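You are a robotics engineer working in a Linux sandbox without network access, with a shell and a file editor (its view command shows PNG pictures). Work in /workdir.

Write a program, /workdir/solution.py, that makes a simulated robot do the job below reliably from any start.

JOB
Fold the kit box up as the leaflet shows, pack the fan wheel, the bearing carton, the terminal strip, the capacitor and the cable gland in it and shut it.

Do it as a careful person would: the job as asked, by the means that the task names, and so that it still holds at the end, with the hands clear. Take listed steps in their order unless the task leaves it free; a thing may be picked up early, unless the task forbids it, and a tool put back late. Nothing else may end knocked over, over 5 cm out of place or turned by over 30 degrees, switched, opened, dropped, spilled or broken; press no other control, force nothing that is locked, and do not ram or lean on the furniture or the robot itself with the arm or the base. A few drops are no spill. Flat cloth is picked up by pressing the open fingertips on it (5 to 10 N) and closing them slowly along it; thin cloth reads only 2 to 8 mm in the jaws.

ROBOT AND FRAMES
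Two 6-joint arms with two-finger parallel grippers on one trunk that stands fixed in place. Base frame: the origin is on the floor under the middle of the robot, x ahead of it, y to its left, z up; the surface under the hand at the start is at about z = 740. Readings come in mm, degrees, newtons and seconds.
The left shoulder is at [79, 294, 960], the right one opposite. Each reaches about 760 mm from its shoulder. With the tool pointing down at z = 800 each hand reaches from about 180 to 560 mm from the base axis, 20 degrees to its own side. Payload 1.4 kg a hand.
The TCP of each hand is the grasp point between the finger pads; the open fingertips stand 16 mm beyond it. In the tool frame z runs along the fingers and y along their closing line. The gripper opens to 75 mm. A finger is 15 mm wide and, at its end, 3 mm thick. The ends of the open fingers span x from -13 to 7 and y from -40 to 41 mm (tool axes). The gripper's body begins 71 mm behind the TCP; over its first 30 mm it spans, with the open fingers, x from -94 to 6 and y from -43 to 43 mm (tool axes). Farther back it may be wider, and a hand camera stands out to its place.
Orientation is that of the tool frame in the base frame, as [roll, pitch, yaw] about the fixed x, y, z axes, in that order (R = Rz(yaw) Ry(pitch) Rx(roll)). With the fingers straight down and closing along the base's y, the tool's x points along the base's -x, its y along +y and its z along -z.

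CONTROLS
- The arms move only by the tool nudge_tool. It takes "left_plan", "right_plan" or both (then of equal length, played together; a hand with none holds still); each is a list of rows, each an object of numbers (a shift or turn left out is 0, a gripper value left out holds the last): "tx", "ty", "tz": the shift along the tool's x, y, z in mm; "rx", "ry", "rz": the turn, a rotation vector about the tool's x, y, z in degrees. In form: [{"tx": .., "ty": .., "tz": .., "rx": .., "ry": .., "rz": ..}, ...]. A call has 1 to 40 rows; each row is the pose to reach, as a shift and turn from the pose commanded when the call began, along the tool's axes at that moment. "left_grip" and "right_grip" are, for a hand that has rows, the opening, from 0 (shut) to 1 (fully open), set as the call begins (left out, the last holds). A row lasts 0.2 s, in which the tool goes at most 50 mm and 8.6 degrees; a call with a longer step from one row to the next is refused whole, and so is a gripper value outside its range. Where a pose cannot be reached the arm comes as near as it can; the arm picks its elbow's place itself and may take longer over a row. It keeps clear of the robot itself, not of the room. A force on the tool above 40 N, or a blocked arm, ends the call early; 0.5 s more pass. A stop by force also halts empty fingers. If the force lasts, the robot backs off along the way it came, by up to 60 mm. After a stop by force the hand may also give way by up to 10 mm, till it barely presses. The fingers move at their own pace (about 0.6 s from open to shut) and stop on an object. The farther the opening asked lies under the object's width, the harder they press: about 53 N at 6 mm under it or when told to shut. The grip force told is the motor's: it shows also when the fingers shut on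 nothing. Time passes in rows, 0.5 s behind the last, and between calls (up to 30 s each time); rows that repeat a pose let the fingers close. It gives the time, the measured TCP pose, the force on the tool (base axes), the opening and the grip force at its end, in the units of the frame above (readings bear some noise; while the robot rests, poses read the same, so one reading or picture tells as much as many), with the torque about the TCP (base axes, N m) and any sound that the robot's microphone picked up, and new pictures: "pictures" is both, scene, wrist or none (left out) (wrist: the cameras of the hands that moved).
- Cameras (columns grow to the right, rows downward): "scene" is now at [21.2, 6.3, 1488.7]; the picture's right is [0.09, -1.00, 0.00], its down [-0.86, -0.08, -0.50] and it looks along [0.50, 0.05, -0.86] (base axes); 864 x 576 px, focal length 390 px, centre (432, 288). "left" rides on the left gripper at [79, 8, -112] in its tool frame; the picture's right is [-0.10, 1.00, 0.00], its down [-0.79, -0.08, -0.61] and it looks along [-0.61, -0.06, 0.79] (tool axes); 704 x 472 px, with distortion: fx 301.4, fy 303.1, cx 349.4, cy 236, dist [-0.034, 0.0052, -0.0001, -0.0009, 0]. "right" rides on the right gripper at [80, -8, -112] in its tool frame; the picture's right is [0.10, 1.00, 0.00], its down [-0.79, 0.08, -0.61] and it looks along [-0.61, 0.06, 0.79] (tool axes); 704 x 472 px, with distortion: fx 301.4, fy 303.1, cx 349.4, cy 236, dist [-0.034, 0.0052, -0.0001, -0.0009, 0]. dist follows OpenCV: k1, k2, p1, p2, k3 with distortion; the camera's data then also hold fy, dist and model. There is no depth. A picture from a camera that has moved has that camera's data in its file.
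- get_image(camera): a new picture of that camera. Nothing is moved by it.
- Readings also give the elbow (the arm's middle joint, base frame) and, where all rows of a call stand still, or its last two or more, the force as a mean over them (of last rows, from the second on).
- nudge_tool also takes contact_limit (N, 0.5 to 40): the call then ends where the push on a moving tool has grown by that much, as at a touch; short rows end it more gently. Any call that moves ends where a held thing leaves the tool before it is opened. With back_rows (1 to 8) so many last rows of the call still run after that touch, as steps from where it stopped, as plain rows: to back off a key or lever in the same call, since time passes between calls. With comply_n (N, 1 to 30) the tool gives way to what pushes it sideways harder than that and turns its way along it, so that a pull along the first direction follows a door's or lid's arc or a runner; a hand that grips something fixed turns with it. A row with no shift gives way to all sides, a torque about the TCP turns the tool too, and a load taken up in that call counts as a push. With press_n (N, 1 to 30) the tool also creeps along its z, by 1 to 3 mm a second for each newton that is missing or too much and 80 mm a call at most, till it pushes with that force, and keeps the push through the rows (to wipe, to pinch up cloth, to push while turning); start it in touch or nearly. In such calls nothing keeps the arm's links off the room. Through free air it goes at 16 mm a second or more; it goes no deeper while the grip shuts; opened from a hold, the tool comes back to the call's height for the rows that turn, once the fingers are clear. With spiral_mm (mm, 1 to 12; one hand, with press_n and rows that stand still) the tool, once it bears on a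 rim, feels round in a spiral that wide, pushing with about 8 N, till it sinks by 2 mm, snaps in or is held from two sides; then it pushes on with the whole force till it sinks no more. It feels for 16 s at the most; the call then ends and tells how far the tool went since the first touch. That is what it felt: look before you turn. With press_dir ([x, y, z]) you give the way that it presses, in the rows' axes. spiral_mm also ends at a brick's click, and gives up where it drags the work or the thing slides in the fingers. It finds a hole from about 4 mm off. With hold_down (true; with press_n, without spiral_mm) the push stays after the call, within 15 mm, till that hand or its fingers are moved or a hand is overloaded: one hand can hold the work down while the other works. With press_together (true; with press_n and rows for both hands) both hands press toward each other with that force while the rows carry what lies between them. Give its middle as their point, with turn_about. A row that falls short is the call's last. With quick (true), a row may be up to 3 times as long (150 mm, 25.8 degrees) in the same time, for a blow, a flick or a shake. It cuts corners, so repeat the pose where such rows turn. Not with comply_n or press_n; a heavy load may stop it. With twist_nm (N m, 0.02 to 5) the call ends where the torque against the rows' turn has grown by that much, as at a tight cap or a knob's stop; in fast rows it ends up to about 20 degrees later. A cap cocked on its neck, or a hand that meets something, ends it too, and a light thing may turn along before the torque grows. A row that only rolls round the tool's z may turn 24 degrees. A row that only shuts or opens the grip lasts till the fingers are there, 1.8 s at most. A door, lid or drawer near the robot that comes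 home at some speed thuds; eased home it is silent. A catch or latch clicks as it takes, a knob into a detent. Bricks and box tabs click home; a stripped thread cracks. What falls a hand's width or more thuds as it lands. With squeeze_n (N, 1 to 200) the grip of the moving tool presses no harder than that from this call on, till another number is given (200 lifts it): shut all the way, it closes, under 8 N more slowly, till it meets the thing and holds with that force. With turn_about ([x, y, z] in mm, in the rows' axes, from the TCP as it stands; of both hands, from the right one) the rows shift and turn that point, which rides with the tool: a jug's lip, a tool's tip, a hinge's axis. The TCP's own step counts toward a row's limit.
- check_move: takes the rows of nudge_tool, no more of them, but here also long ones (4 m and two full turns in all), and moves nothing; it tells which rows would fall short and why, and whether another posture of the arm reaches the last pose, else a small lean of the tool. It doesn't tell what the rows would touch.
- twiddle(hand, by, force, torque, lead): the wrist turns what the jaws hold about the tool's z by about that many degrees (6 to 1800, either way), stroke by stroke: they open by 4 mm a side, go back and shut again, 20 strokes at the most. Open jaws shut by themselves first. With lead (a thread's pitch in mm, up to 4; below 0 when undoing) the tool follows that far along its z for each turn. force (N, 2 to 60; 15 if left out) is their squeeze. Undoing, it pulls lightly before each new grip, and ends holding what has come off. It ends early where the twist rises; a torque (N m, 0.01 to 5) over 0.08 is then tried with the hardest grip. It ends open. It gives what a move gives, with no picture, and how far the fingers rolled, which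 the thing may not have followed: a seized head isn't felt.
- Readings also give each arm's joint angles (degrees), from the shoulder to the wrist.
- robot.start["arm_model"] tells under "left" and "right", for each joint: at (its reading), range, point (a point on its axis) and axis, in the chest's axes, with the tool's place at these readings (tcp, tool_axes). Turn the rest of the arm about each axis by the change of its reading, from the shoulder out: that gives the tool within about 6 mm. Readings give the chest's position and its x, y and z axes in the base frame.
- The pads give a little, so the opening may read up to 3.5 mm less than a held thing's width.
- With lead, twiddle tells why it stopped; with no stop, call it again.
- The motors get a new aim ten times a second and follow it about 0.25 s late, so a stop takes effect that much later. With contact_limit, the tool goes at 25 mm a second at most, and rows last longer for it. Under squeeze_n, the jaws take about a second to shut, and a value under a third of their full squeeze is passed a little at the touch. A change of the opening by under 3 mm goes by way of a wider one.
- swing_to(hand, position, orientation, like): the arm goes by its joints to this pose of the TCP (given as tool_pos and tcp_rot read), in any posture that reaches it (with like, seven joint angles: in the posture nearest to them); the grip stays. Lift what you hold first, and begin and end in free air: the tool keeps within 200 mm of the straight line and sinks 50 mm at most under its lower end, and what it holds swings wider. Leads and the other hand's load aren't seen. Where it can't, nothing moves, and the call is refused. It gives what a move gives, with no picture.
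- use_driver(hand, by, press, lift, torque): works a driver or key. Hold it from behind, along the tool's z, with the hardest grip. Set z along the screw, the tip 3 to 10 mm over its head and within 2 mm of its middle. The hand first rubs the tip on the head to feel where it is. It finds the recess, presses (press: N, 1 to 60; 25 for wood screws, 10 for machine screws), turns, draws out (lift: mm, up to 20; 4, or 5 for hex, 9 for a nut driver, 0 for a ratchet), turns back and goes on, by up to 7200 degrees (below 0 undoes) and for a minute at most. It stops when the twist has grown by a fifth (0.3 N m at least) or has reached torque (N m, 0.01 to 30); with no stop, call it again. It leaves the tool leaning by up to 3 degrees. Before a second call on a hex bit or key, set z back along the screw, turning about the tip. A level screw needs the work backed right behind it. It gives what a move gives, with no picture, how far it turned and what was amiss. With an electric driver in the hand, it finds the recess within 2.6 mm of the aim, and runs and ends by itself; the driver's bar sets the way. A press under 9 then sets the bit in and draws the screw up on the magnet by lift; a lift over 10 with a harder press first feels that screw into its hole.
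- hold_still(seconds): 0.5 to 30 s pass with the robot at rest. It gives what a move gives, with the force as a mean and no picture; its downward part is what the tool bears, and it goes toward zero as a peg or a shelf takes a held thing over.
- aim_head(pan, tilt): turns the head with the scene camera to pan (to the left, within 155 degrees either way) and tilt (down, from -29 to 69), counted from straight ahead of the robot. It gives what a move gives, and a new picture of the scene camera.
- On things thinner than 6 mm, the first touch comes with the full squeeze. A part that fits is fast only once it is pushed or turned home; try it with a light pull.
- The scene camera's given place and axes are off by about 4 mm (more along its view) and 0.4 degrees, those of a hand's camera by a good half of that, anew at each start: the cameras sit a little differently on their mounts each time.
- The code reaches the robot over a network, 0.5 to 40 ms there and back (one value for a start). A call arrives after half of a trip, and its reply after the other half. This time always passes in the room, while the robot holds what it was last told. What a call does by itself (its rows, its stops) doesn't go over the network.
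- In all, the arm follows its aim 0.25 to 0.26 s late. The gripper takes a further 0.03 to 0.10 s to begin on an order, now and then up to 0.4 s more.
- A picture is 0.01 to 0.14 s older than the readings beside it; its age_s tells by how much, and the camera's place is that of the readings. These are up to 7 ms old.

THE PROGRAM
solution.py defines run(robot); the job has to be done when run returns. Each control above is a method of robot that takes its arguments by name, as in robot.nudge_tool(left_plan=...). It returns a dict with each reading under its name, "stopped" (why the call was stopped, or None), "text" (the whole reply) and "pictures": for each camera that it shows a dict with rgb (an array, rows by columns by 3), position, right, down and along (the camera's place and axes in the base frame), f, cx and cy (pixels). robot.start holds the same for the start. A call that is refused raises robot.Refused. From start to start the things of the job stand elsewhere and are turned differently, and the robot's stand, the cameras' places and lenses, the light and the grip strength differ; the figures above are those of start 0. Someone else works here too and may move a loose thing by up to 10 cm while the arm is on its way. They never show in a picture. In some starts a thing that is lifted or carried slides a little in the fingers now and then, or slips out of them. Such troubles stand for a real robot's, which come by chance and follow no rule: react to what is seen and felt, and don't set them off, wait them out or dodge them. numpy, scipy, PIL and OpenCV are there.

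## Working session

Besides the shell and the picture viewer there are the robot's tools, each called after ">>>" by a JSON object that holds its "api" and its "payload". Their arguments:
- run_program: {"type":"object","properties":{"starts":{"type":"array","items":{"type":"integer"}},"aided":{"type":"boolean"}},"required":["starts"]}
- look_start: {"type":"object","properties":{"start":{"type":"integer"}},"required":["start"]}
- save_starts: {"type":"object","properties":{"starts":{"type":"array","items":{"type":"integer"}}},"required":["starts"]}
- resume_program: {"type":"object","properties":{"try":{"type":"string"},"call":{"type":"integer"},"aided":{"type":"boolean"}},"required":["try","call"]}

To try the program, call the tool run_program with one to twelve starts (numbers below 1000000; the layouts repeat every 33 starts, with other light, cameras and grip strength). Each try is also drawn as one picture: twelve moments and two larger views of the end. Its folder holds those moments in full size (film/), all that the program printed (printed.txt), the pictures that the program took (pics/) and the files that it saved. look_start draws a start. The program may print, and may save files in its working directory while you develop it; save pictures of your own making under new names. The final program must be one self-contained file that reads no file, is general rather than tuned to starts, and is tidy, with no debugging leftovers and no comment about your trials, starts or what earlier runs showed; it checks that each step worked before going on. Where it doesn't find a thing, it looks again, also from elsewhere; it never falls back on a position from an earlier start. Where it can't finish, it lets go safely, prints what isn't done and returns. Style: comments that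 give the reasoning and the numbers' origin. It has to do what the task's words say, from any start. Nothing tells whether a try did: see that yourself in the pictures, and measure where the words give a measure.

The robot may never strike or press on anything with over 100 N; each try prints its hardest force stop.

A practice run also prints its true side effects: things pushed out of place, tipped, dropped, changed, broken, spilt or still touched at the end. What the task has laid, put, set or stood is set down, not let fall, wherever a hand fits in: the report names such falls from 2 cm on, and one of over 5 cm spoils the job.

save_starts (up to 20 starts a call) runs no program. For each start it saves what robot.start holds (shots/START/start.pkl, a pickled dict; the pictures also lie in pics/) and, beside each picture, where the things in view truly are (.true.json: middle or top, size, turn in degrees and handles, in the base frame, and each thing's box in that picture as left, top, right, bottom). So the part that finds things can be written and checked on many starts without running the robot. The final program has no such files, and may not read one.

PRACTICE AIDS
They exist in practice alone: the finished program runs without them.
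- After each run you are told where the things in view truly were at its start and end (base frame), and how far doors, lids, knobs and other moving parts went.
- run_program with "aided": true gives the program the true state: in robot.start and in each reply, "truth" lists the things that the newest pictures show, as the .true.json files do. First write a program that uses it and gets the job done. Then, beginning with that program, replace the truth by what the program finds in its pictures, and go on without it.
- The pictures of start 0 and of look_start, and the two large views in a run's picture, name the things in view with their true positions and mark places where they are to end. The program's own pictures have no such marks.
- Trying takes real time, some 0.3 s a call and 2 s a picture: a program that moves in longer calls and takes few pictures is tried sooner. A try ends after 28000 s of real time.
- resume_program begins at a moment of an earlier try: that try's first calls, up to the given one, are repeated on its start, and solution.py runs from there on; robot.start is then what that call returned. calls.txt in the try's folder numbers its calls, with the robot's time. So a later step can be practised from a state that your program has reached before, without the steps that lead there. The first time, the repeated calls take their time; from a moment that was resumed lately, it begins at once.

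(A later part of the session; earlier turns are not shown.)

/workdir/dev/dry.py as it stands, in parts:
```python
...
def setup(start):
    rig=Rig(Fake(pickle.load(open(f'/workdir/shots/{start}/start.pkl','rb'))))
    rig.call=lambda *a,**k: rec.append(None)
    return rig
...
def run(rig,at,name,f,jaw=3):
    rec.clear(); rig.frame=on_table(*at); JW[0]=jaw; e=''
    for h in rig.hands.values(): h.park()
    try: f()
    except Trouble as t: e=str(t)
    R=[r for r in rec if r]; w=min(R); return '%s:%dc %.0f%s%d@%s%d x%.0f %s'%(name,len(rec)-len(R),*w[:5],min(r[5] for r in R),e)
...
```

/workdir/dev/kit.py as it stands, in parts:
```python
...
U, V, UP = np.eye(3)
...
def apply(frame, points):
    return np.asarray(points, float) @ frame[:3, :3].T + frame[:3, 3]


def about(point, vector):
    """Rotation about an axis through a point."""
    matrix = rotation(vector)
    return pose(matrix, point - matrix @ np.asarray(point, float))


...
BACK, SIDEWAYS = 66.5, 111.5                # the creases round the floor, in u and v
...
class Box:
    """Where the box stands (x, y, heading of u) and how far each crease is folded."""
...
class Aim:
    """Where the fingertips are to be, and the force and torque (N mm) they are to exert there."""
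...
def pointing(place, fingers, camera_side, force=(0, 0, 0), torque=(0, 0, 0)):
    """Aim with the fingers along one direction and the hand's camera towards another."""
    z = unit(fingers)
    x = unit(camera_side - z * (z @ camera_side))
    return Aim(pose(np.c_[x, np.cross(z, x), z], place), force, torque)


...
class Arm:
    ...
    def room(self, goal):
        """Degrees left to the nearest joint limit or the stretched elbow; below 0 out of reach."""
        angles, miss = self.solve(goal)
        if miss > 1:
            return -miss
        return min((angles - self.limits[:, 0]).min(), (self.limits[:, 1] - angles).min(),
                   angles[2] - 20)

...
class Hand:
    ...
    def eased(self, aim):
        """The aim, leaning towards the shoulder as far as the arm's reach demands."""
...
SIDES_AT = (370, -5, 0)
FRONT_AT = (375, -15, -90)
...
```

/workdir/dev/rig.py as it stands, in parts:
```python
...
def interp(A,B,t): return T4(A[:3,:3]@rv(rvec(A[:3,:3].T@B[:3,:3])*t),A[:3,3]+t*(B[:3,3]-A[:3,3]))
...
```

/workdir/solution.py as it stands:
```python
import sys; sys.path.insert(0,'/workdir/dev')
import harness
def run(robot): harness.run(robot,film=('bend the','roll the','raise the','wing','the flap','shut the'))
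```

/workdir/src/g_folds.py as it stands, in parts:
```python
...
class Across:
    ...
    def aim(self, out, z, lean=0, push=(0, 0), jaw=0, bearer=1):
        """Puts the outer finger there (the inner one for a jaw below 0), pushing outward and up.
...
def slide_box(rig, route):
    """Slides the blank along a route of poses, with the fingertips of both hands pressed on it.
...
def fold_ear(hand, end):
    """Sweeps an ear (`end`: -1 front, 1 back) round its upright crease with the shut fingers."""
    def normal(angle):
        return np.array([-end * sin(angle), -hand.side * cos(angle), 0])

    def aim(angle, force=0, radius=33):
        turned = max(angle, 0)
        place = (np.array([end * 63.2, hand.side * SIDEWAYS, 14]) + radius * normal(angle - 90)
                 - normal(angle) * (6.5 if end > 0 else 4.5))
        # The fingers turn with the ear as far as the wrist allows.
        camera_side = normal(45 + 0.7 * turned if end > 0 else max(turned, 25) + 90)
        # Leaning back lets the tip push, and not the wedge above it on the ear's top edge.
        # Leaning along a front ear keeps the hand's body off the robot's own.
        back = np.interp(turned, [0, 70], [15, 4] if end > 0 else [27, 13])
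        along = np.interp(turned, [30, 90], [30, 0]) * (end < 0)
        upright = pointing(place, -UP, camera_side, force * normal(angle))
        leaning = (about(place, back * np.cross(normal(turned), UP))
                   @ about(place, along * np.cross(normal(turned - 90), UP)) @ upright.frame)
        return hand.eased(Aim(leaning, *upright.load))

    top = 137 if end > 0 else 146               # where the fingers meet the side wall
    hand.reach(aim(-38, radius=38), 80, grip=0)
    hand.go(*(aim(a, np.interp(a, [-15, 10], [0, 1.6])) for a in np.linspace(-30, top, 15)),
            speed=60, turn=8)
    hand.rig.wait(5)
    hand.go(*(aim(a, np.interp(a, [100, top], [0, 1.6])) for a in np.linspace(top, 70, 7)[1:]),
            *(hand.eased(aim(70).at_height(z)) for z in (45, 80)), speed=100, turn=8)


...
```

```bash
cd /workdir; cat src/h_lid.py; cat dev/dry.py; cat dev/harness.py; cat dev/go.sh dev/mk.sh dev/l.sh
```

```text
# ---------------------------------------------------------------------------------- the lid

class Lid:
    """The lid in the box frame, from the back wall's angle and the lid's own slope."""

    def __init__(self, back, slope):
        self.back, self.slope = back, slope
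        self.hinge = np.array([BACK + WALL * cos(back), 0, CARD / 2 + WALL * sin(back)])
        self.up = np.array([cos(slope), 0, sin(slope)])
        self.inward = np.array([-sin(slope), 0, cos(slope)])

    @classmethod
    def of(cls, box):
        return cls(box["back wall"], box["back wall"] + box["lid"])

    def towards(self, back, slope, share):
        return Lid(self.back + share * (back - self.back), self.slope + share * (slope - self.slope))

    def wing(self, side, angle, slant, along, tilt=0, clear=0):
        """Pinches a wing `along` mm from the hinge, the fingers `slant` degrees off its crease.

        With a `tilt` the jaws stand that much farther round than the wing, and bend it as they
        shut.  `clear` draws the hand back along its fingers.
        """
        out = side * cos(angle) * V + sin(angle) * self.inward
        place = self.hinge + 107 * side * V + along * self.up + 20 * out
        behind = cos(slant) * self.up + sin(slant) * out
        aim = pointing(place + clear * behind, -behind, cos(slant) * out - sin(slant) * self.up)
        return aim.moved(about(place, side * tilt * self.up))

    def flap(self, side, angle, tilt=0, clear=0):
        out = cos(angle) * self.up + sin(angle) * self.inward
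        place = self.hinge + LID * self.up + 66 * side * V + 14 * out
        return pointing(place + clear * out, -out, side * V).moved(about(place, -tilt * V))


def pinch(hand, aim, clear, jaw):
    """Slips the open fingers over a panel's edge and shuts them; `aim` takes the clearance."""
    hand.swing(aim(clear).raised(max(0, 70 - aim(clear).frame[2, 3])))
    hand.go(aim(clear), speed=120, grip=jaw)
    hand.go(aim(0), speed=80)
    hand.go(aim(0), grip=0, squeeze=200)
    if hand.jaw < 1:
        raise Trouble("there is no card between the fingers")


def unpinch(hand, aim):
    """Lets go of the lid where it rests by itself, and takes both hands away."""
    hand.go(aim(0), speed=80, turn=7)
    hand.go(aim(0), grip=30)
    hand.go(aim(60), speed=120)
    hand.park()
    hand.other.rise(100)


def raise_lid(hand, box):
    """Lifts lid and back wall by a wing, and then bends the crease between them."""
    lid, angle = Lid.of(box), box[f"{hand.name} wing"]
    tilt = max(28 - angle, 0)

    def held(back, slope, force=(0, 0, 0), clear=0):
        return Lid(back, slope).wing(hand.side, 26, 80, 62, clear=clear).pushing(force)

    hold_down(hand.other, (-20, 45 * hand.side), -25 * UP, 30)
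    pinch(hand, lambda clear: lid.wing(hand.side, angle, 80, 62, tilt, clear), 42, 40)
    path = [lid.towards(90, 90, share) for share in np.linspace(0.2, 1, 5)]
    hand.go(*(held(on.back, on.slope, on.slope / 36 * on.inward + 2 * on.up) for on in path),
            speed=80, turn=7)
    hand.rig.wait(8)
    hand.go(held(60, 90, -2 * UP), held(27, 92, -6 * UP), speed=80, turn=7)
    hand.rig.wait(8)
    unpinch(hand, lambda clear: held(44, 76, clear=clear))


def fold_wing(hand, box):
    """Pinches the wing on this hand's side and twists it inward about its crease."""
    lid, angle, raised = Lid.of(box), box[f"{hand.name} wing"], Lid(57, 97)
    tilt = max(25 - angle, 0)

    def held(on, angle, tilt=0, clear=0):
        return on.wing(hand.side, angle, 38, 82, tilt, clear)

    hold_down(hand.other, (-25, -62 * hand.side), -25 * UP, 12)
    pinch(hand, lambda clear: held(lid, angle, tilt, clear), 55, 50)
    # The wrist turns far enough only while the lid is drawn upright.
    hand.go(*(held(lid.towards(raised.back, raised.slope, share),
                   angle + tilt + share * (100 - angle - tilt)) for share in np.linspace(0, 1, 7)[1:]),
            *(held(raised, a) for a in range(110, 151, 10)), speed=80, turn=7)
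    hand.rig.wait(8)
    hand.go(*(held(raised, a) for a in (137, 123, 110)), speed=80, turn=7)
    unpinch(hand, lambda clear: held(Lid(lid.back, lid.slope + 2), 88, clear=clear))


def fold_flap(hand, box):
    lid, angle = Lid.of(box), box["flap"]
    tilt = max(42 - angle, 0)
    hold_down(hand.other, (-25, -62 * hand.side), -25 * UP, 12)
    pinch(hand, lambda clear: lid.flap(hand.side, angle, tilt, clear), 45, 50)
    hand.go(*(lid.towards(38, 62, share).flap(hand.side, angle + tilt + share * (108 - angle - tilt))
              for share in np.linspace(0, 1, 7)[1:]), speed=80, turn=7)
    hand.rig.wait(8)
    hand.go(Lid(40, 70).flap(hand.side, 85), speed=80, turn=7)
    unpinch(hand, lambda clear: lid.flap(hand.side, 60, clear=clear))


def carry_box(hand, route):
    """Takes the box by its double front wall and slides it along a route of poses."""
    side = hand.side * V
    grasp = pointing([-63, 0, 24], -side * sin(14) - UP * cos(14), side)
    hand.reach(grasp, 90, grip=36)
    hand.go(grasp, grip=0, squeeze=200)
    if hand.jaw < 5:
        raise Trouble("the front wall is not between the fingers")
    hand.go(*(grasp.raised(1).moved(inverse(route[0].frame) @ box.frame) for box in route),
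            speed=80, turn=6)
    hand.go(hand.aim, grip=34)
    hand.go(hand.aim.moved(pose(place=-60 * hand.aim.frame[:3, 2])), speed=120)


FORK = 60                                   # the opening of the hand behind the box


def lower_lid(front, back):
    """One hand stands before the box as a stop.  The other comes from behind with open fingers:
    the lower pushes the back wall up, and the upper brings the lid down till the wings are in."""
    def stop(force):
        return front.aim(1, 28, -45, (-force, 0))

    def fork(out, z, lean, inward, down=0):
        return back.aim(out, z, lean, (-inward, -down), FORK)

    front.hand.swing(front.aim(14, 90, -45))
    front.hand.go(front.aim(12, 28, -45), stop(0), speed=80, grip=0)
    back.hand.swing(fork(125, 70, -70, 0))
    back.hand.go(fork(110, 35, -72, 0), speed=100, grip=FORK)
    front.hand.rig.move({front.hand: [stop(1), stop(4), stop(7)],
                         back.hand: [fork(45, 33, -72, 1), fork(15, 33, -72, 4), fork(0, 35, -72, 7)]},
                        speed=50)
    front.hand.rig.move({front.hand: [stop(7), stop(5), stop(3)],
                         back.hand: [fork(0, 35, -55, 7, 1), fork(0, 35, -45, 5, 3),
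                                     fork(0, 35, -36, 3, 4)]})


def tuck_flap(front, back):
    """With one finger on the lid and the other on the flap, the front hand pushes the flap in
    behind the front wall and the lid home, while the other hand backs the box."""
    rig, jaw = front.hand.rig, 50
    # The back wall as it is felt is surer than as it was seen.
    felt = np.clip(back.outer_finger + 1, -15, 15) * U
    front.point, back.point = front.point + felt, back.point + felt

    def stop(force, down=2):
        return back.aim(0, 35, -40, (-force, -down), FORK)

    def fork(slope, lean, reach, inward=0, down=0):
        """The inner finger on the lid at this slope, the outer one `reach` from the hinge."""
        along = reach - jaw * cos(lean + slope)
        out = along * cos(slope) + jaw * cos(lean) - BACK - 68
        z = 48.2 + along * sin(slope) - jaw * sin(lean)
        return front.aim(out, z, -lean, (-inward, -down), jaw)

    def both(forks, stops, **options):
        rig.move({front.hand: forks, back.hand: stops}, **options)

    both([front.aim(30, 35, -40), front.aim(35, 120, -15)], [stop(0, 3)], speed=100)
    both([fork(46, 0, 140), fork(32, 0, 136, 0, 1), fork(22, 5, 134, 1, 2)],
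         [stop(0, 3), stop(0, 1), stop(1, 0)], grip=jaw)
    both([fork(22, 5, 120, 7, 2)], [stop(7, 0)])
    both([fork(11, 12, 120, 7, 4)], [stop(7, 0)])
    both([fork(4, 0, 124, 4, 12)], [stop(7, 0)])
    # The outer finger now goes out past the front wall, so that the inner one can press home.
    both([fork(8, -3, 130), fork(22, 5, 150), fork(20, 12, 163), fork(10, 12, 163, 0, 2)], [stop(0, 0)])
    both([fork(0, 12, 163, 0, 5), fork(0, 12, 163, 2, 10)], [stop(0, 0), stop(6, 0)])
    rig.wait(5)
    both([fork(0, 12, 163), fork(30, 12, 170)], [stop(0, 0), back.aim(25, 60, -40, jaw=FORK)])


def shut_lid(left, right):
    front, back = Across(left, (-68, 0), -U), Across(right, (68, 0), U)
    lower_lid(front, back)
    tuck_flap(front, back)


"""kinematic dry run of the primitives: least joint room per step, for the arm models of several starts"""
import sys,pickle; sys.path.insert(0,'/workdir/dev')
import kit; from kit import *
np.set_printoptions(precision=0,suppress=True,linewidth=200)
class Fake:
    Refused=KeyError
    def __init__(s,start): s.start=start
rec=[]
def setup(start):
    rig=Rig(Fake(pickle.load(open(f'/workdir/shots/{start}/start.pkl','rb'))))
    rig.call=lambda *a,**k: rec.append(None)
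    return rig
Hand.now=property(lambda s:s.aim.frame); JW=[3]; Hand.jaw=property(lambda s:JW[0])
def note(h,goal,q):
    L=h.arm.limits; m=np.minimum(q-L[:,0],L[:,1]-q); m[2]=min(m[2],q[2]-20); miss=np.linalg.norm((h.arm.true_pose(q)-goal.frame)[:3,3])
    fr=sys._getframe(2)
    while fr.f_code.co_name in('move','go','swing','reach','rise','<dictcomp>','nc','sw','both','pinch','unpinch'): fr=fr.f_back
    if fr.f_code.co_name=='park': return
    P=apply(goal.frame,[[x,y,z] for x in (-94,6) for y in (-43,43) for z in (-87,-117,-150)]+[[100,y,z] for y in(-25,25) for z in(-108,-150)]); low=P[P[:,2]<862]
    rec.append((m.min() if miss<1 else -miss,h.name[0],int(m.argmin()),fr.f_code.co_name,fr.f_lineno,low[:,0].min() if len(low) else 999))
NC=Hand.command_for
def nc(s,g,q): r=NC(s,g,q); note(s,g,r[0]); return r
Hand.command_for=nc
def run(rig,at,name,f,jaw=3):
    rec.clear(); rig.frame=on_table(*at); JW[0]=jaw; e=''
    for h in rig.hands.values(): h.park()
    try: f()
    except Trouble as t: e=str(t)
    R=[r for r in rec if r]; w=min(R); return '%s:%dc %.0f%s%d@%s%d x%.0f %s'%(name,len(rec)-len(R),*w[:5],min(r[5] for r in R),e)
if __name__=='__main__':
  for s in map(int,sys.argv[1:]):
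    rig=setup(s); l,r=rig.left,rig.right; print(s,l.arm.points[0],r.arm.points[0])
    B=lambda at,**k: Box({q.replace('_',' '):v for q,v in k.items()}).at(*at)
    route=lambda a,b:[B(np.array(a)+t*(np.array(b)-a)) for t in np.linspace(0,1,13)]
    for a in [(FRONT_AT,'tipF',lambda:tip_over_wall(l,-1)),(FRONT_AT,'roll',lambda:roll_front(l)),(FRONT_AT,'tipB',lambda:tip_over_wall(r,1)),
      (FRONT_AT,'carry',lambda:carry_box(r,route(FRONT_AT,PACK_AT)),9),(PACK_AT,'raise',lambda:raise_lid(r,B(PACK_AT,back_wall=15))),
      (PACK_AT,'wingL',lambda:fold_wing(l,B(PACK_AT,back_wall=44,lid=31))),(PACK_AT,'wingR',lambda:fold_wing(r,B(PACK_AT,back_wall=38,lid=31))),
      (PACK_AT,'flap',lambda:fold_flap(r,B(PACK_AT,back_wall=36,lid=32))),(PACK_AT,'carry',lambda:carry_box(r,route(PACK_AT,SHUT_AT)),9),(SHUT_AT,'shut',lambda:shut_lid(l,r),60)]:
        print('  ',run(rig,*a))
"""dev harness: logging, truth comparison, resume"""
import sys,os,glob,pickle,time,traceback,warnings; sys.path.insert(0,'/workdir/dev'); warnings.filterwarnings('ignore')
import numpy as np, kit
from kit import *
np.set_printoptions(precision=1,suppress=True,linewidth=200)
AB={c:''.join(w[0] for w in c.split()) for c in CREASES}; TN={'left lid wing':'left wing','right lid wing':'right wing','lid flap':'flap'}
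def fmt(b): return '(%.0f,%.0f,%.0f) '%(b['x'],b['y'],wrap(b['heading']))+' '.join('%s=%.0f'%(AB[c],b[c]) for c in CREASES if abs(b[c])>2)
def tru(T):
    o={}
    for t in T or []:
        n=t['name'][8:]
        if t['name']=='kit box': o.update(x=t['centre'][0],y=t['centre'][1],heading=t['yaw']+90)
        elif 'now' in t: o[TN.get(n,n)]=t['now']
    return o
class Spy:
    def __init__(s,robot,n): s.r=robot; s.n=n; s.start=robot.start; s.Refused=robot.Refused; s.job=None; s.truth=None; s.film=False; s.log=open('log.txt','w',buffering=1)
    def __getattr__(s,k):
        def f(**a):
            if s.film and k=='nudge_tool': a['pictures']='both' if a.get('pictures') else 'scene'
            s.n+=1; r=getattr(s.r,k)(**a); j=s.job; line='%d %s'%(s.n,k[:5])
            for c,p in (r.get('pictures') or {}).items():
                pickle.dump(dict(p,truth=r.get('truth'),err=j.rig.camera_error,box=j.box and j.box.values),open(f'p{s.n:03d}_{c}.pkl','wb'))
                if c=='scene': s.truth=r.get('truth')
            if 'left_tool_pos' in r:
                j.rig.readings.update(r); fr=sys._getframe(1); names=[]
                while fr and len(names)<1:
                    if fr.f_code.co_name not in('call','move','go','swing','reach','rise','park','look','wait','<lambda>') : names.append('%s:%d'%(fr.f_code.co_name,fr.f_lineno))
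                    fr=fr.f_back
                line+=' '+names[0]
                for h in j.rig.hands.values():
                    if h.name+'_plan' in a:
                        n=h.now; line+=' |%s aim%s got%s rot%s F%s jaw%.1f'%(h.name[0],h.aim.frame[:3,3].round().astype(int),n[:3,3],turn_of(n@inverse(h.aim.frame)).round().astype(int),(-np.array(h.reading('ft_force'))@j.rig.frame[:3,:3]).round().astype(int),h.jaw)
                if s.film and r.get('truth'): line+=' '+' '.join('%s=%.0f'%(AB.get(k,k[0]),v) for k,v in tru(r['truth']).items() if abs(v)>2)
            extra=[l[:220] for l in r['text'].split('\n') if l.split(':')[0] not in r or 'sound' in l or 'out of reach' in l]
            if r.get('stopped'): extra.append('STOP '+r['stopped'])
            s.log.write(' '.join(line.split()+extra).replace('[ ','[')+'\n')
            return r
        return f
def run(robot,resume=None,stop=None,film=(),patch=None):
    """resume=(run,call) or {start-key:(run,call)}"""
    first=0
    if resume:
        first,job=pickle.load(open(glob.glob('/workdir/runs/%s*/job%d.pkl'%resume)[0],'rb')); spy=Spy(robot,resume[1]); job.rig.robot=spy; job.rig.readings.update(robot.start)
    else: spy=Spy(robot,0); job=Job(spy)
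    spy.job=job; ob=Job.observe
    def observe(self,*a,**k):
        ob(self,*a,**k); T=tru(spy.truth); e=Edges(self.box,self.view).agreement()
        spy.log.write('  OBS %s ag%.2f  ERR %s\n'%(fmt(self.box),np.nanmean(e),' '.join('%s%+.0f'%(AB.get(k,k[0]),wrap(self.box[k]-v) if k=='heading' else self.box[k]-v) for k,v in T.items() if k in POSE or abs(self.box[k]-v)>3.5)))
    Job.observe=observe
    if patch: patch(job)
    out=[]
    for i,(name,step,*args) in list(enumerate(job.steps()))[first:]:
        job.rig.robot=None; v=job.view; job.view=None; keep=job.rig.readings.pop('pictures',None); pickle.dump((i,job),open(f'job{spy.n}.pkl','wb')); job.rig.robot=spy; job.view=v
        if stop and stop in name: break
        if job.view is None and i: job.view=job.rig.look() 
        spy.film=any(f in name for f in film); n0=spy.n; t=time.time(); c=time.process_time(); spy.log.write('== %d %s\n'%(n0,name))
        try: step(*args)
        except Exception as e:
            print('FAILED',name,'@%d'%n0,'call',spy.n,repr(e) if isinstance(e,Trouble) else traceback.format_exc()[-700:]); break
        finally: spy.log.write('   took %d calls %.0fs cpu %.0fs\n'%(spy.n-n0,time.time()-t,time.process_time()-c))
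    print('end',job.box and fmt(job.box))
#!/bin/sh
# go.sh "kwargs": writes the dev solution
sh /workdir/dev/mk.sh; python -m pyflakes /workdir/dev/kit.py 2>/dev/null
printf "import sys; sys.path.insert(0,'/workdir/dev')\nimport harness\ndef run(robot): harness.run(robot,$1)\n" > /workdir/solution.py
#!/bin/sh
cat /workdir/src/[a-z]_*.py > /workdir/dev/kit.py
#!/bin/sh
# l.sh RUN START from to
awk -v a=$3 -v b=$4 '{ if ($1 ~ /^[0-9]+$/) n=$1; if (n>=a && n<=b && $2!="swing" && $2!="get_i" && $2!="hold_") print }' /workdir/runs/$1*_start$2/log.txt | sed 's/ nudge / /; s/\.\([] ]\)/\1/g; s/rot\[0 0 0\] //g' | cut -c1-${5:-170}
```

```bash
cd /workdir; cat src/c_view.py src/f_parts.py
```

```text
# ---------------------------------------------------------------------------------- pictures

MAP_CELL = 2.0                              # mm to a cell of the table's map
MAP_X, MAP_Y = np.meshgrid(np.arange(60, 900, MAP_CELL), np.arange(-700, 700, MAP_CELL),
                           indexing="ij")
MAP_ORIGIN = np.array([MAP_X[0, 0], MAP_Y[0, 0]])


def camera_pose(picture):
    axes = np.c_[picture["right"], picture["down"], picture["along"]]
    return pose(Rotation.from_matrix(axes).as_matrix(), picture["position"])


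def cell_of(xy):
    return (np.asarray(xy)[..., :2] - MAP_ORIGIN) / MAP_CELL


def paint(polygons, shape=MAP_X.shape):
    """Mask of polygons whose corners are given as (row, column)."""
    mask = np.zeros(shape, "uint8")
    for polygon in polygons:
        hull = cv2.convexHull(np.round(polygon[:, ::-1] * 16).astype("int32"))
        cv2.fillConvexPoly(mask, hull, 1, shift=4)
    return mask


def grown(mask, cells):
    size = 2 * int(abs(cells)) + 1
    disc = cv2.getStructuringElement(cv2.MORPH_ELLIPSE, (size, size))
    return (cv2.dilate if cells > 0 else cv2.erode)(mask.astype("uint8"), disc) > 0


class View:
    """A picture with the pose of its camera.

    Colours are kept as logarithms and counted from the table's own colour, which takes out the
    camera's brightness and cast: `light` is the brightness, `warm` is red over blue (about 0.5
    on card, in light or shade).
    """

    def __init__(self, picture, camera):
        self.picture, self.camera = picture, camera
        smooth = cv2.GaussianBlur(picture["rgb"].astype("float32"), (0, 0), 0.6)
        colour = np.log(smooth + 6)
        self.colour = colour - self.table_colour(colour)
        self.light = self.colour.mean(2)
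        self.warm = self.colour[..., 0] - self.colour[..., 2]
        self.black = grown(grown((self.light < -0.55) & (self.warm < 0.3), -1), 2)

    def table_colour(self, colour):
        """The commonest colour on the work area among those that are neither dark nor brown."""
        seen = self.mapped(colour)[(abs(MAP_X - 480) < 230) & (abs(MAP_Y) < 500)][::7]
        seen = seen[np.isfinite(seen[:, 0])]
        if len(seen) < 200:
            seen = colour[::5, ::5].reshape(-1, 3)
        seen = seen[seen.mean(1) > np.percentile(seen.mean(1), 75) - 0.5]
        warm = seen[:, 0] - seen[:, 2]
        return np.median(seen[warm < np.percentile(warm, 10) + 0.2], 0)

    def project(self, points, camera=None):
        """Pixels (column, row) of points of the base frame."""
        local = apply(inverse(self.camera if camera is None else camera), points)
        x, y = np.moveaxis(local[..., :2] / np.maximum(local[..., 2:], 1e-3), -1, 0)
        if "dist" in self.picture:
            k1, k2, p1, p2, _ = self.picture["dist"]
            r2 = np.minimum(x * x + y * y, 4)
            radial = 1 + k1 * r2 + k2 * r2 * r2
            x, y = (x * radial + 2 * p1 * x * y + p2 * (r2 + 2 * x * x),
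                    y * radial + p1 * (r2 + 2 * y * y) + 2 * p2 * x * y)
        lens = self.picture
        return np.stack([lens["f"] * x + lens["cx"] - 0.5,
                         lens.get("fy", lens["f"]) * y + lens["cy"] - 0.5], -1)

    def mapped(self, image, height=0):
        """An image laid on the table's map, or on a plane above it; NaN outside the picture."""
        points = np.stack([MAP_X, MAP_Y, np.full(MAP_X.shape, TABLE_Z + height)], -1)
        pixels = np.clip(self.project(points), -99, 9999).astype("float32")
        return cv2.remap(image.astype("float32"), pixels, None, cv2.INTER_LINEAR,
                         borderValue=(np.nan,) * 4)

    def shadow(self, points, height=0):
        """The map's cells that points in the air hide from the camera."""
        eye = self.camera[:3, 3]
        return cell_of(eye + (points - eye) * (eye[2] - TABLE_Z - height) / (eye[2] - points[:, 2:]))

    def sample(self, image, pixels, outside=np.nan):
        return map_coordinates(image, [pixels[..., 1], pixels[..., 0]], order=1, cval=outside)


def hit_distances(frames, eye, targets):
    """Share of the way from the eye to each target at which each panel is met (inf: missed)."""
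    shares = np.full((len(frames), len(targets)), np.inf)
    for i, (frame, panel) in enumerate(zip(frames, PANELS.values())):
        start, rays = apply(inverse(frame), eye), (targets - eye) @ frame[:3, :3]
        share = (CARD / 2 - start[2]) / (rays[:, 2] + 1e-9)
        points = start[:2] + share[:, None] * rays[:, :2]
        inside = (points @ panel.normals.T <= panel.reach).all(1) & (share > 0)
        shares[i, inside] = share[inside]
    return shares


class Edges:
    """The marks of a box that a camera should see, and the step of colour expected at each."""

    def __init__(self, box, view):
        self.view = view
        frames, eye = box.panel_frames(), view.camera[:3, 3]
        faces = frames[:, :3, 2] * np.sign(((eye - frames[:, :3, 3] - CARD / 2 * frames[:, :3, 2])
                                            * frames[:, :3, 2]).sum(1))[:, None]
        turns, cut = frames[OWNER, :3, :3], MARKS[:, 6] > 0
        points = np.einsum("nij,nj->ni", turns, MARKS[:, :3]) + frames[OWNER, :3, 3]
        outward = np.einsum("nij,nj->ni", turns, MARKS[:, 3:6])
        along = np.cross(outward, turns[:, :, 2])
        across = np.cross(along, points - eye)
        across *= (np.sign((across * outward).sum(1)) / np.linalg.norm(across, axis=1))[:, None]
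        # A cut edge shows the face that lies farther out, a crease the face towards the camera.
        face = np.sign((np.where(cut[:, None], across, faces[OWNER]) * turns[:, :, 2]).sum(1))
        blockers = hit_distances(frames, eye, points)
        beyond = hit_distances(frames, eye, points + 4 * across)
        blockers[OWNER, np.arange(len(OWNER))] = beyond[OWNER, np.arange(len(OWNER))] = np.inf
        distance = np.linalg.norm(points - eye, axis=1)
        # Light comes mainly from above: an upright face is about 0.6 as bright as a flat one.
        shade = np.log(0.6 + 0.4 * np.maximum(faces[:, 2], -0.5))
        free = np.isinf(beyond.min(0))
        step = np.where(free, 0.5, shade[OWNER] - shade[beyond.argmin(0)])
        points = points + turns[:, :, 2] * (face * CARD / 2)[:, None]
        pixels = view.project(points)
        height, width = view.light.shape
        keep = ((blockers.min(0) > 1 - 2 / distance) & (abs(step) > 0.15)
                & (abs(pixels - [width / 2, height / 2]) < [width / 2 - 4, height / 2 - 4]).all(1))
        tangent = (view.project(points + along) - pixels)[keep]
        self.normal = tangent[:, ::-1] * [1, -1] / np.linalg.norm(tangent, axis=1)[:, None]
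        self.normal *= np.sign((self.normal * (view.project(points + across)
                                               - pixels)[keep]).sum(1))[:, None]
        self.flat = (MARKS[:, :3] + UP * (face * CARD / 2)[:, None])[keep]
        self.owner, self.pixels = OWNER[keep], pixels[keep]
        self.free, self.step = free[keep], step[keep]

    def points(self, box):
        frames = box.panel_frames()[self.owner]
        return np.einsum("nij,nj->ni", frames[:, :3, :3], self.flat) + frames[:, :3, 3]

    def response(self, reach):
        """Seen step over expected step, every half pixel across each mark; NaN where hidden."""
        offsets = np.arange(-reach - 1.5, reach + 1.6, 0.5)
        line = self.pixels[:, None] + offsets[:, None] * self.normal[:, None]
        profile = np.where(self.free[:, None], self.view.sample(self.view.warm, line),
                           self.view.sample(self.view.light, line))
        profile[self.view.sample(self.view.black, line, True)] = np.nan
        return offsets[3:-3], (profile[:, :-6] - profile[:, 6:]) / self.step[:, None]

    def agreement(self):
        """For each mark: 1 where the edge is there, 0 where it is not, NaN where hidden."""
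        return np.clip(self.response(0.5)[1].max(1) / 0.7, 0, 1)

    def score(self):
        return np.nansum(abs(self.step) * (self.agreement() - 0.5))

    def targets(self, reach):
        """The pixel of the best edge near each mark, and a weight for it."""
        offsets, response = self.response(reach)
        response = np.nan_to_num(response)
        best = (response * (1 - 0.4 * (offsets / reach) ** 2))[:, 1:-1].argmax(1) + 1
        before, peak, after = (response[np.arange(len(best)), best + i] for i in (-1, 0, 1))
        fine = np.clip(0.25 * (before - after) / np.minimum(before - 2 * peak + after, -1e-6), -1, 1)
        weight = (peak > 0.35) * np.where(self.free, 1.0, 0.4)
        return self.pixels + (offsets[best] + fine)[:, None] * self.normal, weight


def settle(misses, spread, weight, tolerance):
    """Robust least squares; returns the parameters and their information matrix."""
    values, prior = np.zeros(len(spread)), np.diag(1 / np.square(spread))
    start = misses(values)
    slopes = np.array([(misses(0.01 * step) - start) / 0.01 for step in np.eye(len(spread))]).T
    for _ in range(6):
        trust = weight / (1 + ((start + slopes @ values) / tolerance) ** 2)
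        information = slopes.T @ (slopes * trust[:, None])
        values = -np.linalg.solve(information + prior, slopes.T @ (trust * start))
    return values, information


def refine_box(box, view, keys, reaches=(6, 4, 3, 2)):
    """Moves the named values of the box till its edges lie on those of the picture."""
    for reach in reaches:
        edges = Edges(box, view)
        targets, weight = edges.targets(reach)

        def changed(values, box=box):
            return box.but({key: box[key] + value for key, value in zip(keys, values)})

        def misses(values):
            return ((view.project(edges.points(changed(values))) - targets) * edges.normal).sum(1)

        box = changed(settle(misses, np.full(len(keys), 4.0), weight, reach / 4)[0])
    return box


def refine_camera(box, view, reaches):
    """Moves the view's camera till the known box fits; returns the fit's information matrix."""
    for reach in reaches:
        edges = Edges(box, view)
        (targets, weight), points = edges.targets(reach), edges.points(box)

        def misses(values):
            pixels = view.project(points, view.camera @ small_pose(values))
            return ((pixels - targets) * edges.normal).sum(1)

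        values, information = settle(misses, [10, 10, 10, 3, 3, 3], weight, reach / 5)
        view.camera = view.camera @ small_pose(values)
    return information


def match_outline(box, view, turns):
    """Finds the place and heading at which the box's outline best covers the card in view."""
    card = np.nan_to_num(view.mapped(np.where(view.black, 0, np.clip(view.warm / 0.25 - 1, -1, 1))))
    card = cv2.resize(card, None, fx=0.5, fy=0.5, interpolation=cv2.INTER_AREA)
    margin, best = 80, (-np.inf, box)               # 80 double cells hold the whole blank
    card = np.pad(card, margin)
    for turn in turns:
        turned = box.but({"heading": box["heading"] + turn})
        middle = cell_of([box["x"], box["y"]])
        mask = paint([(view.shadow(outline) - middle) / 2 + margin for outline in turned.outlines()],
                     (2 * margin + 1,) * 2)
        fit = cv2.matchTemplate(card, (mask - 0.5 * (grown(mask, 3) - mask)).astype("float32"),
                                cv2.TM_CCORR)
        if fit.max() > best[0]:
            x, y = MAP_ORIGIN + MAP_CELL * (2 * np.array(np.unravel_index(fit.argmax(), fit.shape))
                                            + 0.5)
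            best = fit.max(), turned.but({"x": x, "y": y})
    return best[1]


def scan_creases(box, view, ranges):
    """Tries all combinations of the given angles and keeps the one that fits best."""
    grid = np.stack(np.meshgrid(*ranges.values()), -1).reshape(-1, len(ranges))
    return max([box] + [box.but(dict(zip(ranges, angles))) for angles in grid],
               key=lambda guess: Edges(guess, view).score())


# ---------------------------------------------------------------------------------- table and parts

def blurred(image, mm):
    return cv2.GaussianBlur(image.astype("float32"), (0, 0), mm / MAP_CELL)


def distance_to(mask):
    """For each cell of the map, mm to the nearest cell of the mask."""
    return MAP_CELL * cv2.distanceTransform((~mask).astype("uint8"), cv2.DIST_L2, 5)


class Table:
    """The table's top up to its edges and to the leaflet's foot, as the first pictures show it."""

    def __init__(self, view, box):
        smooth = blurred(np.nan_to_num(view.mapped(view.colour), nan=-2), 2.5)
        slope = np.sqrt(sum(np.gradient(smooth, axis=axis) ** 2 for axis in (0, 1)).mean(2))
        even = grown((slope < 0.012) & (abs(smooth.mean(2)) < 0.45)
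                     & (abs(smooth[..., 0] - smooth[..., 2]) < 0.14), -4)
        blank = paint([cell_of(outline) for outline in box.outlines()]) > 0
        count, labels = cv2.connectedComponents(even.astype("uint8"))
        # The floor may be of the table's colour, but it does not lie beside the blank's middle.
        beside = np.bincount(labels[grown(blank, 20) & even & (abs(MAP_X - 450) < 130)],
                             minlength=count)
        bare = grown(np.isin(labels, np.nonzero(beside > 0.1 * beside.sum())[0]), 6)
        self.top = binary_fill_holes(grown(grown(bare | grown(blank, 2), 8), -8))
        # With the bays filled that parts near an edge leave, for looking and for the far edge.
        self.wide = distance_to(distance_to(self.top) > 60) > 60
        beyond = ~self.wide & (MAP_X > 520)
        self.far = np.where(beyond, MAP_X, MAP_X.max()).min(0)

    def spare(self, points):
        """How much farther from the robot the points could lie before they meet the leaflet."""
        return (np.interp(points[:, 1], MAP_Y[0], self.far) - points[:, 0]).min()


class Part:
    """A thing to pack: its size, the hand on whose side it lies, and where it was seen last."""

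    def __init__(self, name, size, is_round, berth):
        self.name, self.size, self.round = name, np.array(size, float), is_round
        self.berth = berth                  # u and v in the box, where it lies along v
        self.place, self.yaw = None, 0.0

    @property
    def radius(self):
        return self.size[0] / 2 if self.round else np.hypot(*self.size[:2]) / 2

    def corners(self, place, yaw, heights):
        angles = np.arange(0, 360, 30) if self.round else np.arange(45, 360, 90)
        flat = np.c_[cos(angles), sin(angles)] * self.size[:2] * (0.5 if self.round else 0.5 ** 0.5)
        return apply(on_table(*place[:2], yaw), [[*p, z] for p in flat for z in heights])

    def width(self, facing):
        """Its width between the fingers of a hand with the camera towards `facing`."""
        return self.size[0 if abs(sin(facing - self.yaw)) > 0.7 else 1]

    def skin(self):
        """Points round its top edge."""
        corners = self.corners(self.place, self.yaw, self.size[2:])
        return np.concatenate(np.linspace(corners, np.roll(corners, 1, 0), 7))

    def cells(self, colour):
        """Which cells of a map have this part's colour.  The bounds lie midway to the next thing's."""
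        red, green, blue = np.moveaxis(colour, 2, 0)
        light = colour.mean(2)
        if self.name == "bearing carton":
            return blue - red > 0.25
        if self.name == "terminal strip":
            return red - green > 0.28
        if self.name == "fan wheel":
            return (light < -0.7) & (abs(red - blue) < 0.3)
        around = cv2.medianBlur(np.clip(light * 100 + 150, 0, 255).astype("uint8"), 45) / 100 - 1.5
        return (light - around > 0.15) & (red - blue < 0.3) & (light > -0.1)

    def find(self, view, region):
        """Looks for the part within a mask of the map and notes where it is; False if not seen."""
        search = self.holes if self.name == "cable gland" else self.blobs
        fit, place, yaw = max(search(view, region), key=lambda c: c[0], default=(0, None, 0))
        if fit > 0.55:
            self.place, self.yaw = place, yaw
        return fit > 0.55

    def blobs(self, view, region):
        """Patches of the part's colour, with how well each has the part's outline."""
        # Only the capacitor's top stands out.  Of the others the whole outline does, and seen
        # from any side the middle of that is the middle of the part.
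        heights = np.array([0.9 if self.name == "capacitor" else 0, 1]) * self.size[2]
        colour = np.nan_to_num(view.mapped(view.colour, heights.mean()), nan=-3)
        mask = grown(grown(grown(self.cells(colour), 4), -6), 2)
        count, labels, boxes, middles = cv2.connectedComponentsWithStats(mask.astype("uint8"))
        for i in range(1, count):
            row, column = np.round(middles[i, ::-1]).astype(int)
            window = np.s_[max(row - 32, 0):row + 33, max(column - 32, 0):column + 33]
            blob, area = labels[window] == i, boxes[i, 4] * MAP_CELL ** 2 / self.size[:2].prod()
            if not (region[row, column] and 0.35 < area < 2.5 and blob.shape == (65, 65)):
                continue
            place = MAP_ORIGIN + MAP_CELL * middles[i, ::-1]
            fine = cv2.resize(blob.astype("float32"), None, fx=4, fy=4) > 0.5
            yaws, fits = np.arange(0, 1 if self.round else 180, 2.0), []
            for yaw in yaws:
                outline = view.shadow(self.corners(place, yaw, heights), heights.mean())
                shape = paint([4 * (outline - [row - 32, column - 32]) + 1.5], fine.shape) > 0
                fits.append((shape & fine).sum() / (shape | fine).sum())
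            # A part has table or card all round it.
            ring = colour[window][grown(blob, 7) & ~grown(blob, 4)]
            clear = ((ring.mean(1) > -0.7) & (ring[:, 0] - ring[:, 2] > -0.27)).mean()
            yield max(fits) * clear, place, yaws[np.argmax(fits)]

    def holes(self, view, region):
        """The gland is as grey as the table, but its bore is a dark spot in a light grey ring."""
        colour = np.nan_to_num(view.mapped(view.colour, self.size[2]), nan=-3)
        light, warm = blurred(colour.mean(2), 1.5), colour[..., 0] - colour[..., 2]
        # The darkest of eight points round a cell: lines and corners have no light all round.
        rim = np.min([np.roll(light, (round(3.6 * cos(a)), round(3.6 * sin(a))), (0, 1))
                      for a in range(0, 360, 45)], 0)
        depth = (rim - light) * region * (abs(blurred(warm, 4)) < 0.2) * (rim > -0.75)
        for row, column in np.argwhere((depth > 0.08) & (depth == cv2.dilate(depth, np.ones((9, 9))))):
            window = np.s_[max(row - 9, 0):row + 10, max(column - 9, 0):column + 10]
            # Nothing near it is as white as the capacitor or as black as the fan wheel.
            if (light[window] > 0.22).mean() < 0.15 and (light[window] < -1).mean() < 0.2:
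                weight = np.maximum(depth[window] - depth[row, column] / 2, 0)
                place = np.array([np.average(m[window], weights=weight) for m in (MAP_X, MAP_Y)])
                yield 0.47 + depth[row, column], place, 0.0


def kit_parts():
    """In the order of packing.  The berths leave room for the fingers, the wings and the flap."""
    return [Part("fan wheel", (50, 50, 16), True, (2, -64)),
            Part("bearing carton", (40, 40, 17), False, (-14, -6)),
            Part("terminal strip", (45, 29, 14), False, (-19, 52)),
            Part("capacitor", (47, 28, 18), False, (29, 48)),
            Part("cable gland", (27, 27, 23), True, (35, -8))]
```

```bash
cd /workdir; python - <<'E'
p='src/g_folds.py'; s=open(p).read()
a=s.index('    def aim(angle, force=0, radius=33):'); b=s.index('    top = 137 if end')
s=s[:a]+'''    def aim(angle, force=0, radius=33):
        turned = max(angle, 0)
        place = (np.array([end * 63.2, hand.side * SIDEWAYS, 14]) + radius * normal(angle - 90)
                 - normal(angle) * (6.5 if end > 0 else 4.5))
        # Leaning back lets the tip push, and not the wedge above it on the ear's top edge.
        back = np.interp(turned, [0, 70], [15, 4] if end > 0 else [27, 13])
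        lean = about(place, back * np.cross(normal(turned), UP))
        if end > 0:
            upright = pointing(place, -UP, normal(45 + 0.7 * turned), force * normal(angle))
            return hand.eased(Aim(lean @ upright.frame, *upright.load))
        # Leaning along a front ear keeps the hand's body off the robot's own.
        along = np.clip(0.42 * (395 - hand.rig.frame[0, 3]), 0, 33) * np.interp(turned, [30, 90], [1, 0])
        lean = lean @ about(place, along * np.cross(normal(turned - 90), UP))
        # The fingers turn with the ear as far as the wrist allows.
        for facing in np.arange(max(turned, 22), 180, 2):
            frame = lean @ pointing(place, -UP, normal(facing + 90)).frame
            if hand.arm.room(hand.rig.frame @ frame) > 3:
                break
        return Aim(frame, force * normal(angle))

'''+s[b:]
open(p,'w').write(s)
E
sh dev/mk.sh; cat > /tmp/d.py <<'E'
import sys; sys.path.insert(0,'/workdir/dev')
from dry import *
rig=setup(2); l,r=rig.left,rig.right
B=lambda at,**k: Box({q.replace('_',' '):v for q,v in k.items()}).at(*at)
route=lambda a,b,**k:[B(np.array(a)+t*(np.array(b)-a),**k) for t in np.linspace(0,1,13)]
for at in [(385,-5,0),(370,-5,0),(345,-5,0),(330,-30,8),(307,-81,0),(310,0,0)]:
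    print(at,[run(rig,at,'e%d'%e,lambda:fold_ear(h,e)) for h in (l,r) for e in (-1,1)])
for a,b,k in [((400,0,60),SIDES_AT,{}),((400,30,-100),SIDES_AT,{}),((420,-30,180),(390,0,80),{}),(SIDES_AT,FRONT_AT,dict(left_side=88)),((307,-81,0),FRONT_AT,dict(left_side=88))]:
    print(a,run(rig,a,'slide',lambda:slide_box(rig,route(a,b,**k))))
E
python /tmp/d.py
```

```text
(385, -5, 0) ['e-1:7c 3l5@fold_ear1188 x175 ', 'e1:6c 5l3@fold_ear1191 x395 ', 'e-1:6c 3r5@fold_ear1188 x175 ', 'e1:6c 8r3@fold_ear1191 x395 ']
(370, -5, 0) ['e-1:6c 3l5@fold_ear1188 x170 ', 'e1:6c 12l3@fold_ear1191 x380 ', 'e-1:6c 3r5@fold_ear1188 x170 ', 'e1:6c 13r3@fold_ear1191 x380 ']
(345, -5, 0) ['e-1:6c 3l5@fold_ear1188 x155 ', 'e1:6c 19l3@fold_ear1191 x355 ', 'e-1:6c 3r5@fold_ear1188 x155 ', 'e1:6c 20r3@fold_ear1191 x355 ']
(330, -30, 8) ['e-1:6c 4l5@fold_ear1187 x133 ', 'e1:6c 24l3@fold_ear1191 x332 ', 'e-1:6c 3r5@fold_ear1188 x160 ', 'e1:6c 21r3@fold_ear1191 x348 ']
(307, -81, 0) ['e-1:6c 3l5@fold_ear1188 x127 ', 'e1:6c 17l3@fold_ear1191 x317 ', 'e-1:6c 3r5@fold_ear1188 x127 ', 'e1:6c 31r3@fold_ear1191 x317 ']
(310, 0, 0) ['e-1:6c 3l5@fold_ear1188 x130 ', 'e1:6c 26l3@fold_ear1191 x320 ', 'e-1:6c 3r5@fold_ear1188 x130 ', 'e1:6c 26r3@fold_ear1191 x320 ']
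(400, 0, 60) slide:8c 38r3@slide_box1088 x265 
(400, 30, -100) slide:9c 32l3@slide_box1088 x231 
(420, -30, 180) slide:9c 28r3@slide_box1088 x251 
(370, -5, 0) slide:9c 38l3@slide_box1092 x239 
(307, -81, 0) slide:9c 38l3@slide_box1092 x176 
```

```bash
cd /workdir; cat > /tmp/d.py <<'E'
import sys; sys.path.insert(0,'/workdir/dev')
import dry
from dry import *
rig=setup(2); l,r=rig.left,rig.right
for at in [(370,-5,0),(310,0,0)]:
    log=[]
    N=dry.note
    def note(h,goal,q):
        P=apply(goal.frame,[[x,y,z] for x in (-94,6) for y in (-43,43) for z in (-87,-117,-150)]); low=P[P[:,2]<862]
        log.append((goal.frame[:3,3].round(),low[low[:,0].argmin()].round() if len(low) else None, goal.frame[:3,0].round(2),goal.frame[:3,2].round(2)))
    dry.note=note
    try: run(rig,at,'e',lambda:fold_ear(l,-1))
    except ValueError: pass
    dry.note=N
    np.set_printoptions(precision=2,suppress=True)
    for x in log[2:40:3]: print(*x)
    print()
E
python /tmp/d.py
```

```text
[280. 133. 820.] None [ 0.73  0.53 -0.42] [-0.18 -0.45 -0.88]
[280. 133. 754.] [199. 153. 860.] [ 0.73  0.53 -0.42] [-0.18 -0.45 -0.88]
[274. 114. 754.] [191. 140. 857.] [ 0.77  0.48 -0.41] [-0.18 -0.45 -0.88]
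[274.  99. 754.] [174. 135. 838.] [ 0.9   0.39 -0.22] [-0.04 -0.42 -0.91]
[280.  86. 754.] [173.  78. 835.] [ 0.73  0.68 -0.13] [ 0.12 -0.31 -0.94]
[289.  79. 754.] [193.  29. 835.] [ 0.45  0.89 -0.08] [ 0.18 -0.18 -0.97]
[298.  74. 754.] [219.  -8. 860.] [ 0.12  0.99 -0.02] [ 0.22 -0.05 -0.97]
[309.  73. 754.] [241.  65. 858.] [-0.21  0.98  0.  ] [ 0.22  0.05 -0.97]
[320.  76. 754.] [258.  46. 858.] [-0.51  0.86  0.  ] [ 0.19  0.12 -0.97]
[329.  82. 754.] [280.  34. 858.] [-0.76  0.65  0.  ] [ 0.15  0.17 -0.97]
[326.  79. 754.] [272.  37. 858.] [-0.69  0.73 -0.  ] [ 0.16  0.15 -0.97]
[316.  75. 754.] [252.  52. 858.] [-0.41  0.91 -0.  ] [ 0.2   0.09 -0.97]
[305.  73. 754.] [237.  73. 858.] [-0.09  1.   -0.  ] [ 0.22  0.02 -0.97]

[220. 138. 798.] [300. 145. 853.] [ 0.47  0.6  -0.65] [-0.54 -0.38 -0.75]
[220. 132. 754.] [242. 200. 821.] [ 0.49  0.58 -0.65] [-0.54 -0.38 -0.75]
[213. 112. 754.] [232. 185. 816.] [ 0.58  0.49 -0.65] [-0.49 -0.43 -0.76]
[215. 101. 754.] [224. 181. 808.] [ 0.74  0.37 -0.56] [-0.34 -0.51 -0.79]
[220.  91. 754.] [131. 110. 853.] [ 0.73  0.56 -0.39] [-0.09 -0.49 -0.87]
[225.  86. 754.] [132.  70. 850.] [ 0.57  0.77 -0.29] [ 0.05 -0.39 -0.92]
[235.  81. 754.] [154.  15. 840.] [ 0.25  0.96 -0.12] [ 0.19 -0.17 -0.97]
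[246.  78. 754.] [177.  77. 858.] [-0.1  1.   0. ] [ 0.22  0.02 -0.97]
[256.  80. 754.] [192.  57. 858.] [-0.42  0.91  0.  ] [ 0.2   0.09 -0.97]
[266.  84. 754.] [213.  42. 858.] [-0.69  0.73  0.  ] [ 0.16  0.15 -0.97]
[269.  87. 754.] [220.  39. 858.] [-0.76  0.65 -0.  ] [ 0.15  0.17 -0.97]
[260.  81. 754.] [198.  51. 858.] [-0.51  0.86 -0.  ] [ 0.19  0.11 -0.97]
[249.  78. 754.] [181.  71. 858.] [-0.2   0.98 -0.  ] [ 0.22  0.05 -0.97]
```

View /workdir/start0/pics/000_scene.png

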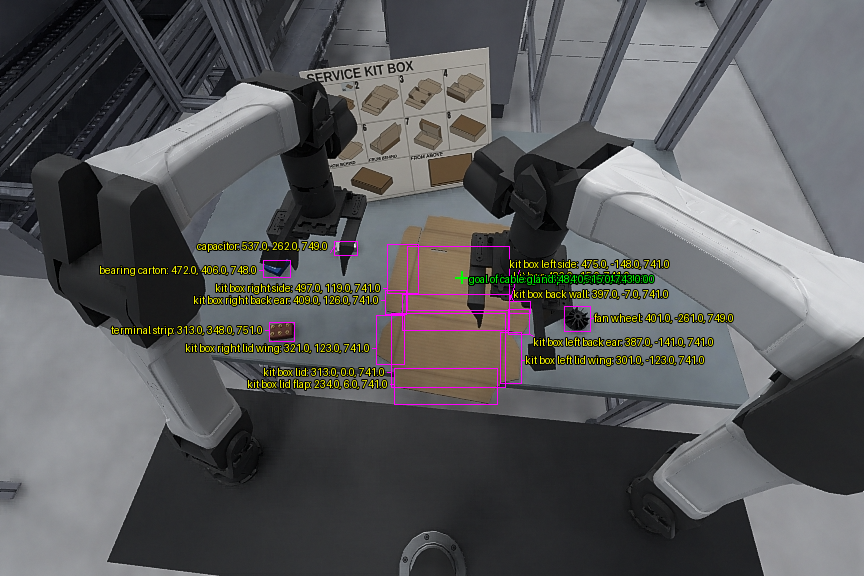

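```bash
cd /workdir; sed -i 's/np.clip(0.42 \* (395 - hand.rig.frame\[0, 3\]), 0, 33) \* np.interp(turned, \[30, 90\], \[1, 0\])/np.interp(hand.rig.frame[0, 3], [310, 405], [33, 0]) * np.interp(turned, [65, 110], [1, 0])/' src/g_folds.py; sh dev/mk.sh; cat > /tmp/d.py <<'E'
import sys; sys.path.insert(0,'/workdir/dev')
from dry import *
rig=setup(2); l,r=rig.left,rig.right
for at in [(385,-5,0),(370,-5,0),(345,-5,0),(330,-30,8),(307,-81,0),(310,0,0)]:
    print(at,[run(rig,at,'e%d'%e,lambda:fold_ear(h,e)) for h in (l,r) for e in (-1,)])
E
python /tmp/d.py; sh dev/go.sh "film=('bend the','roll the','raise the','wing','the flap','shut the')"
```

```text
(385, -5, 0) ['e-1:7c 3l5@fold_ear1187 x179 ', 'e-1:6c 3r5@fold_ear1188 x179 ']
(370, -5, 0) ['e-1:6c 4l5@fold_ear1188 x173 ', 'e-1:6c 3r5@fold_ear1188 x173 ']
(345, -5, 0) ['e-1:6c 3l5@fold_ear1188 x160 ', 'e-1:6c 3r5@fold_ear1188 x160 ']
(330, -30, 8) ['e-1:6c 3l5@fold_ear1187 x135 ', 'e-1:6c 3r5@fold_ear1187 x172 ']
(307, -81, 0) ['e-1:6c 3l5@fold_ear1188 x139 ', 'e-1:6c 3r5@fold_ear1188 x152 ']
(310, 0, 0) ['e-1:6c 3l5@fold_ear1188 x142 ', 'e-1:6c 3r5@fold_ear1188 x142 ']
```

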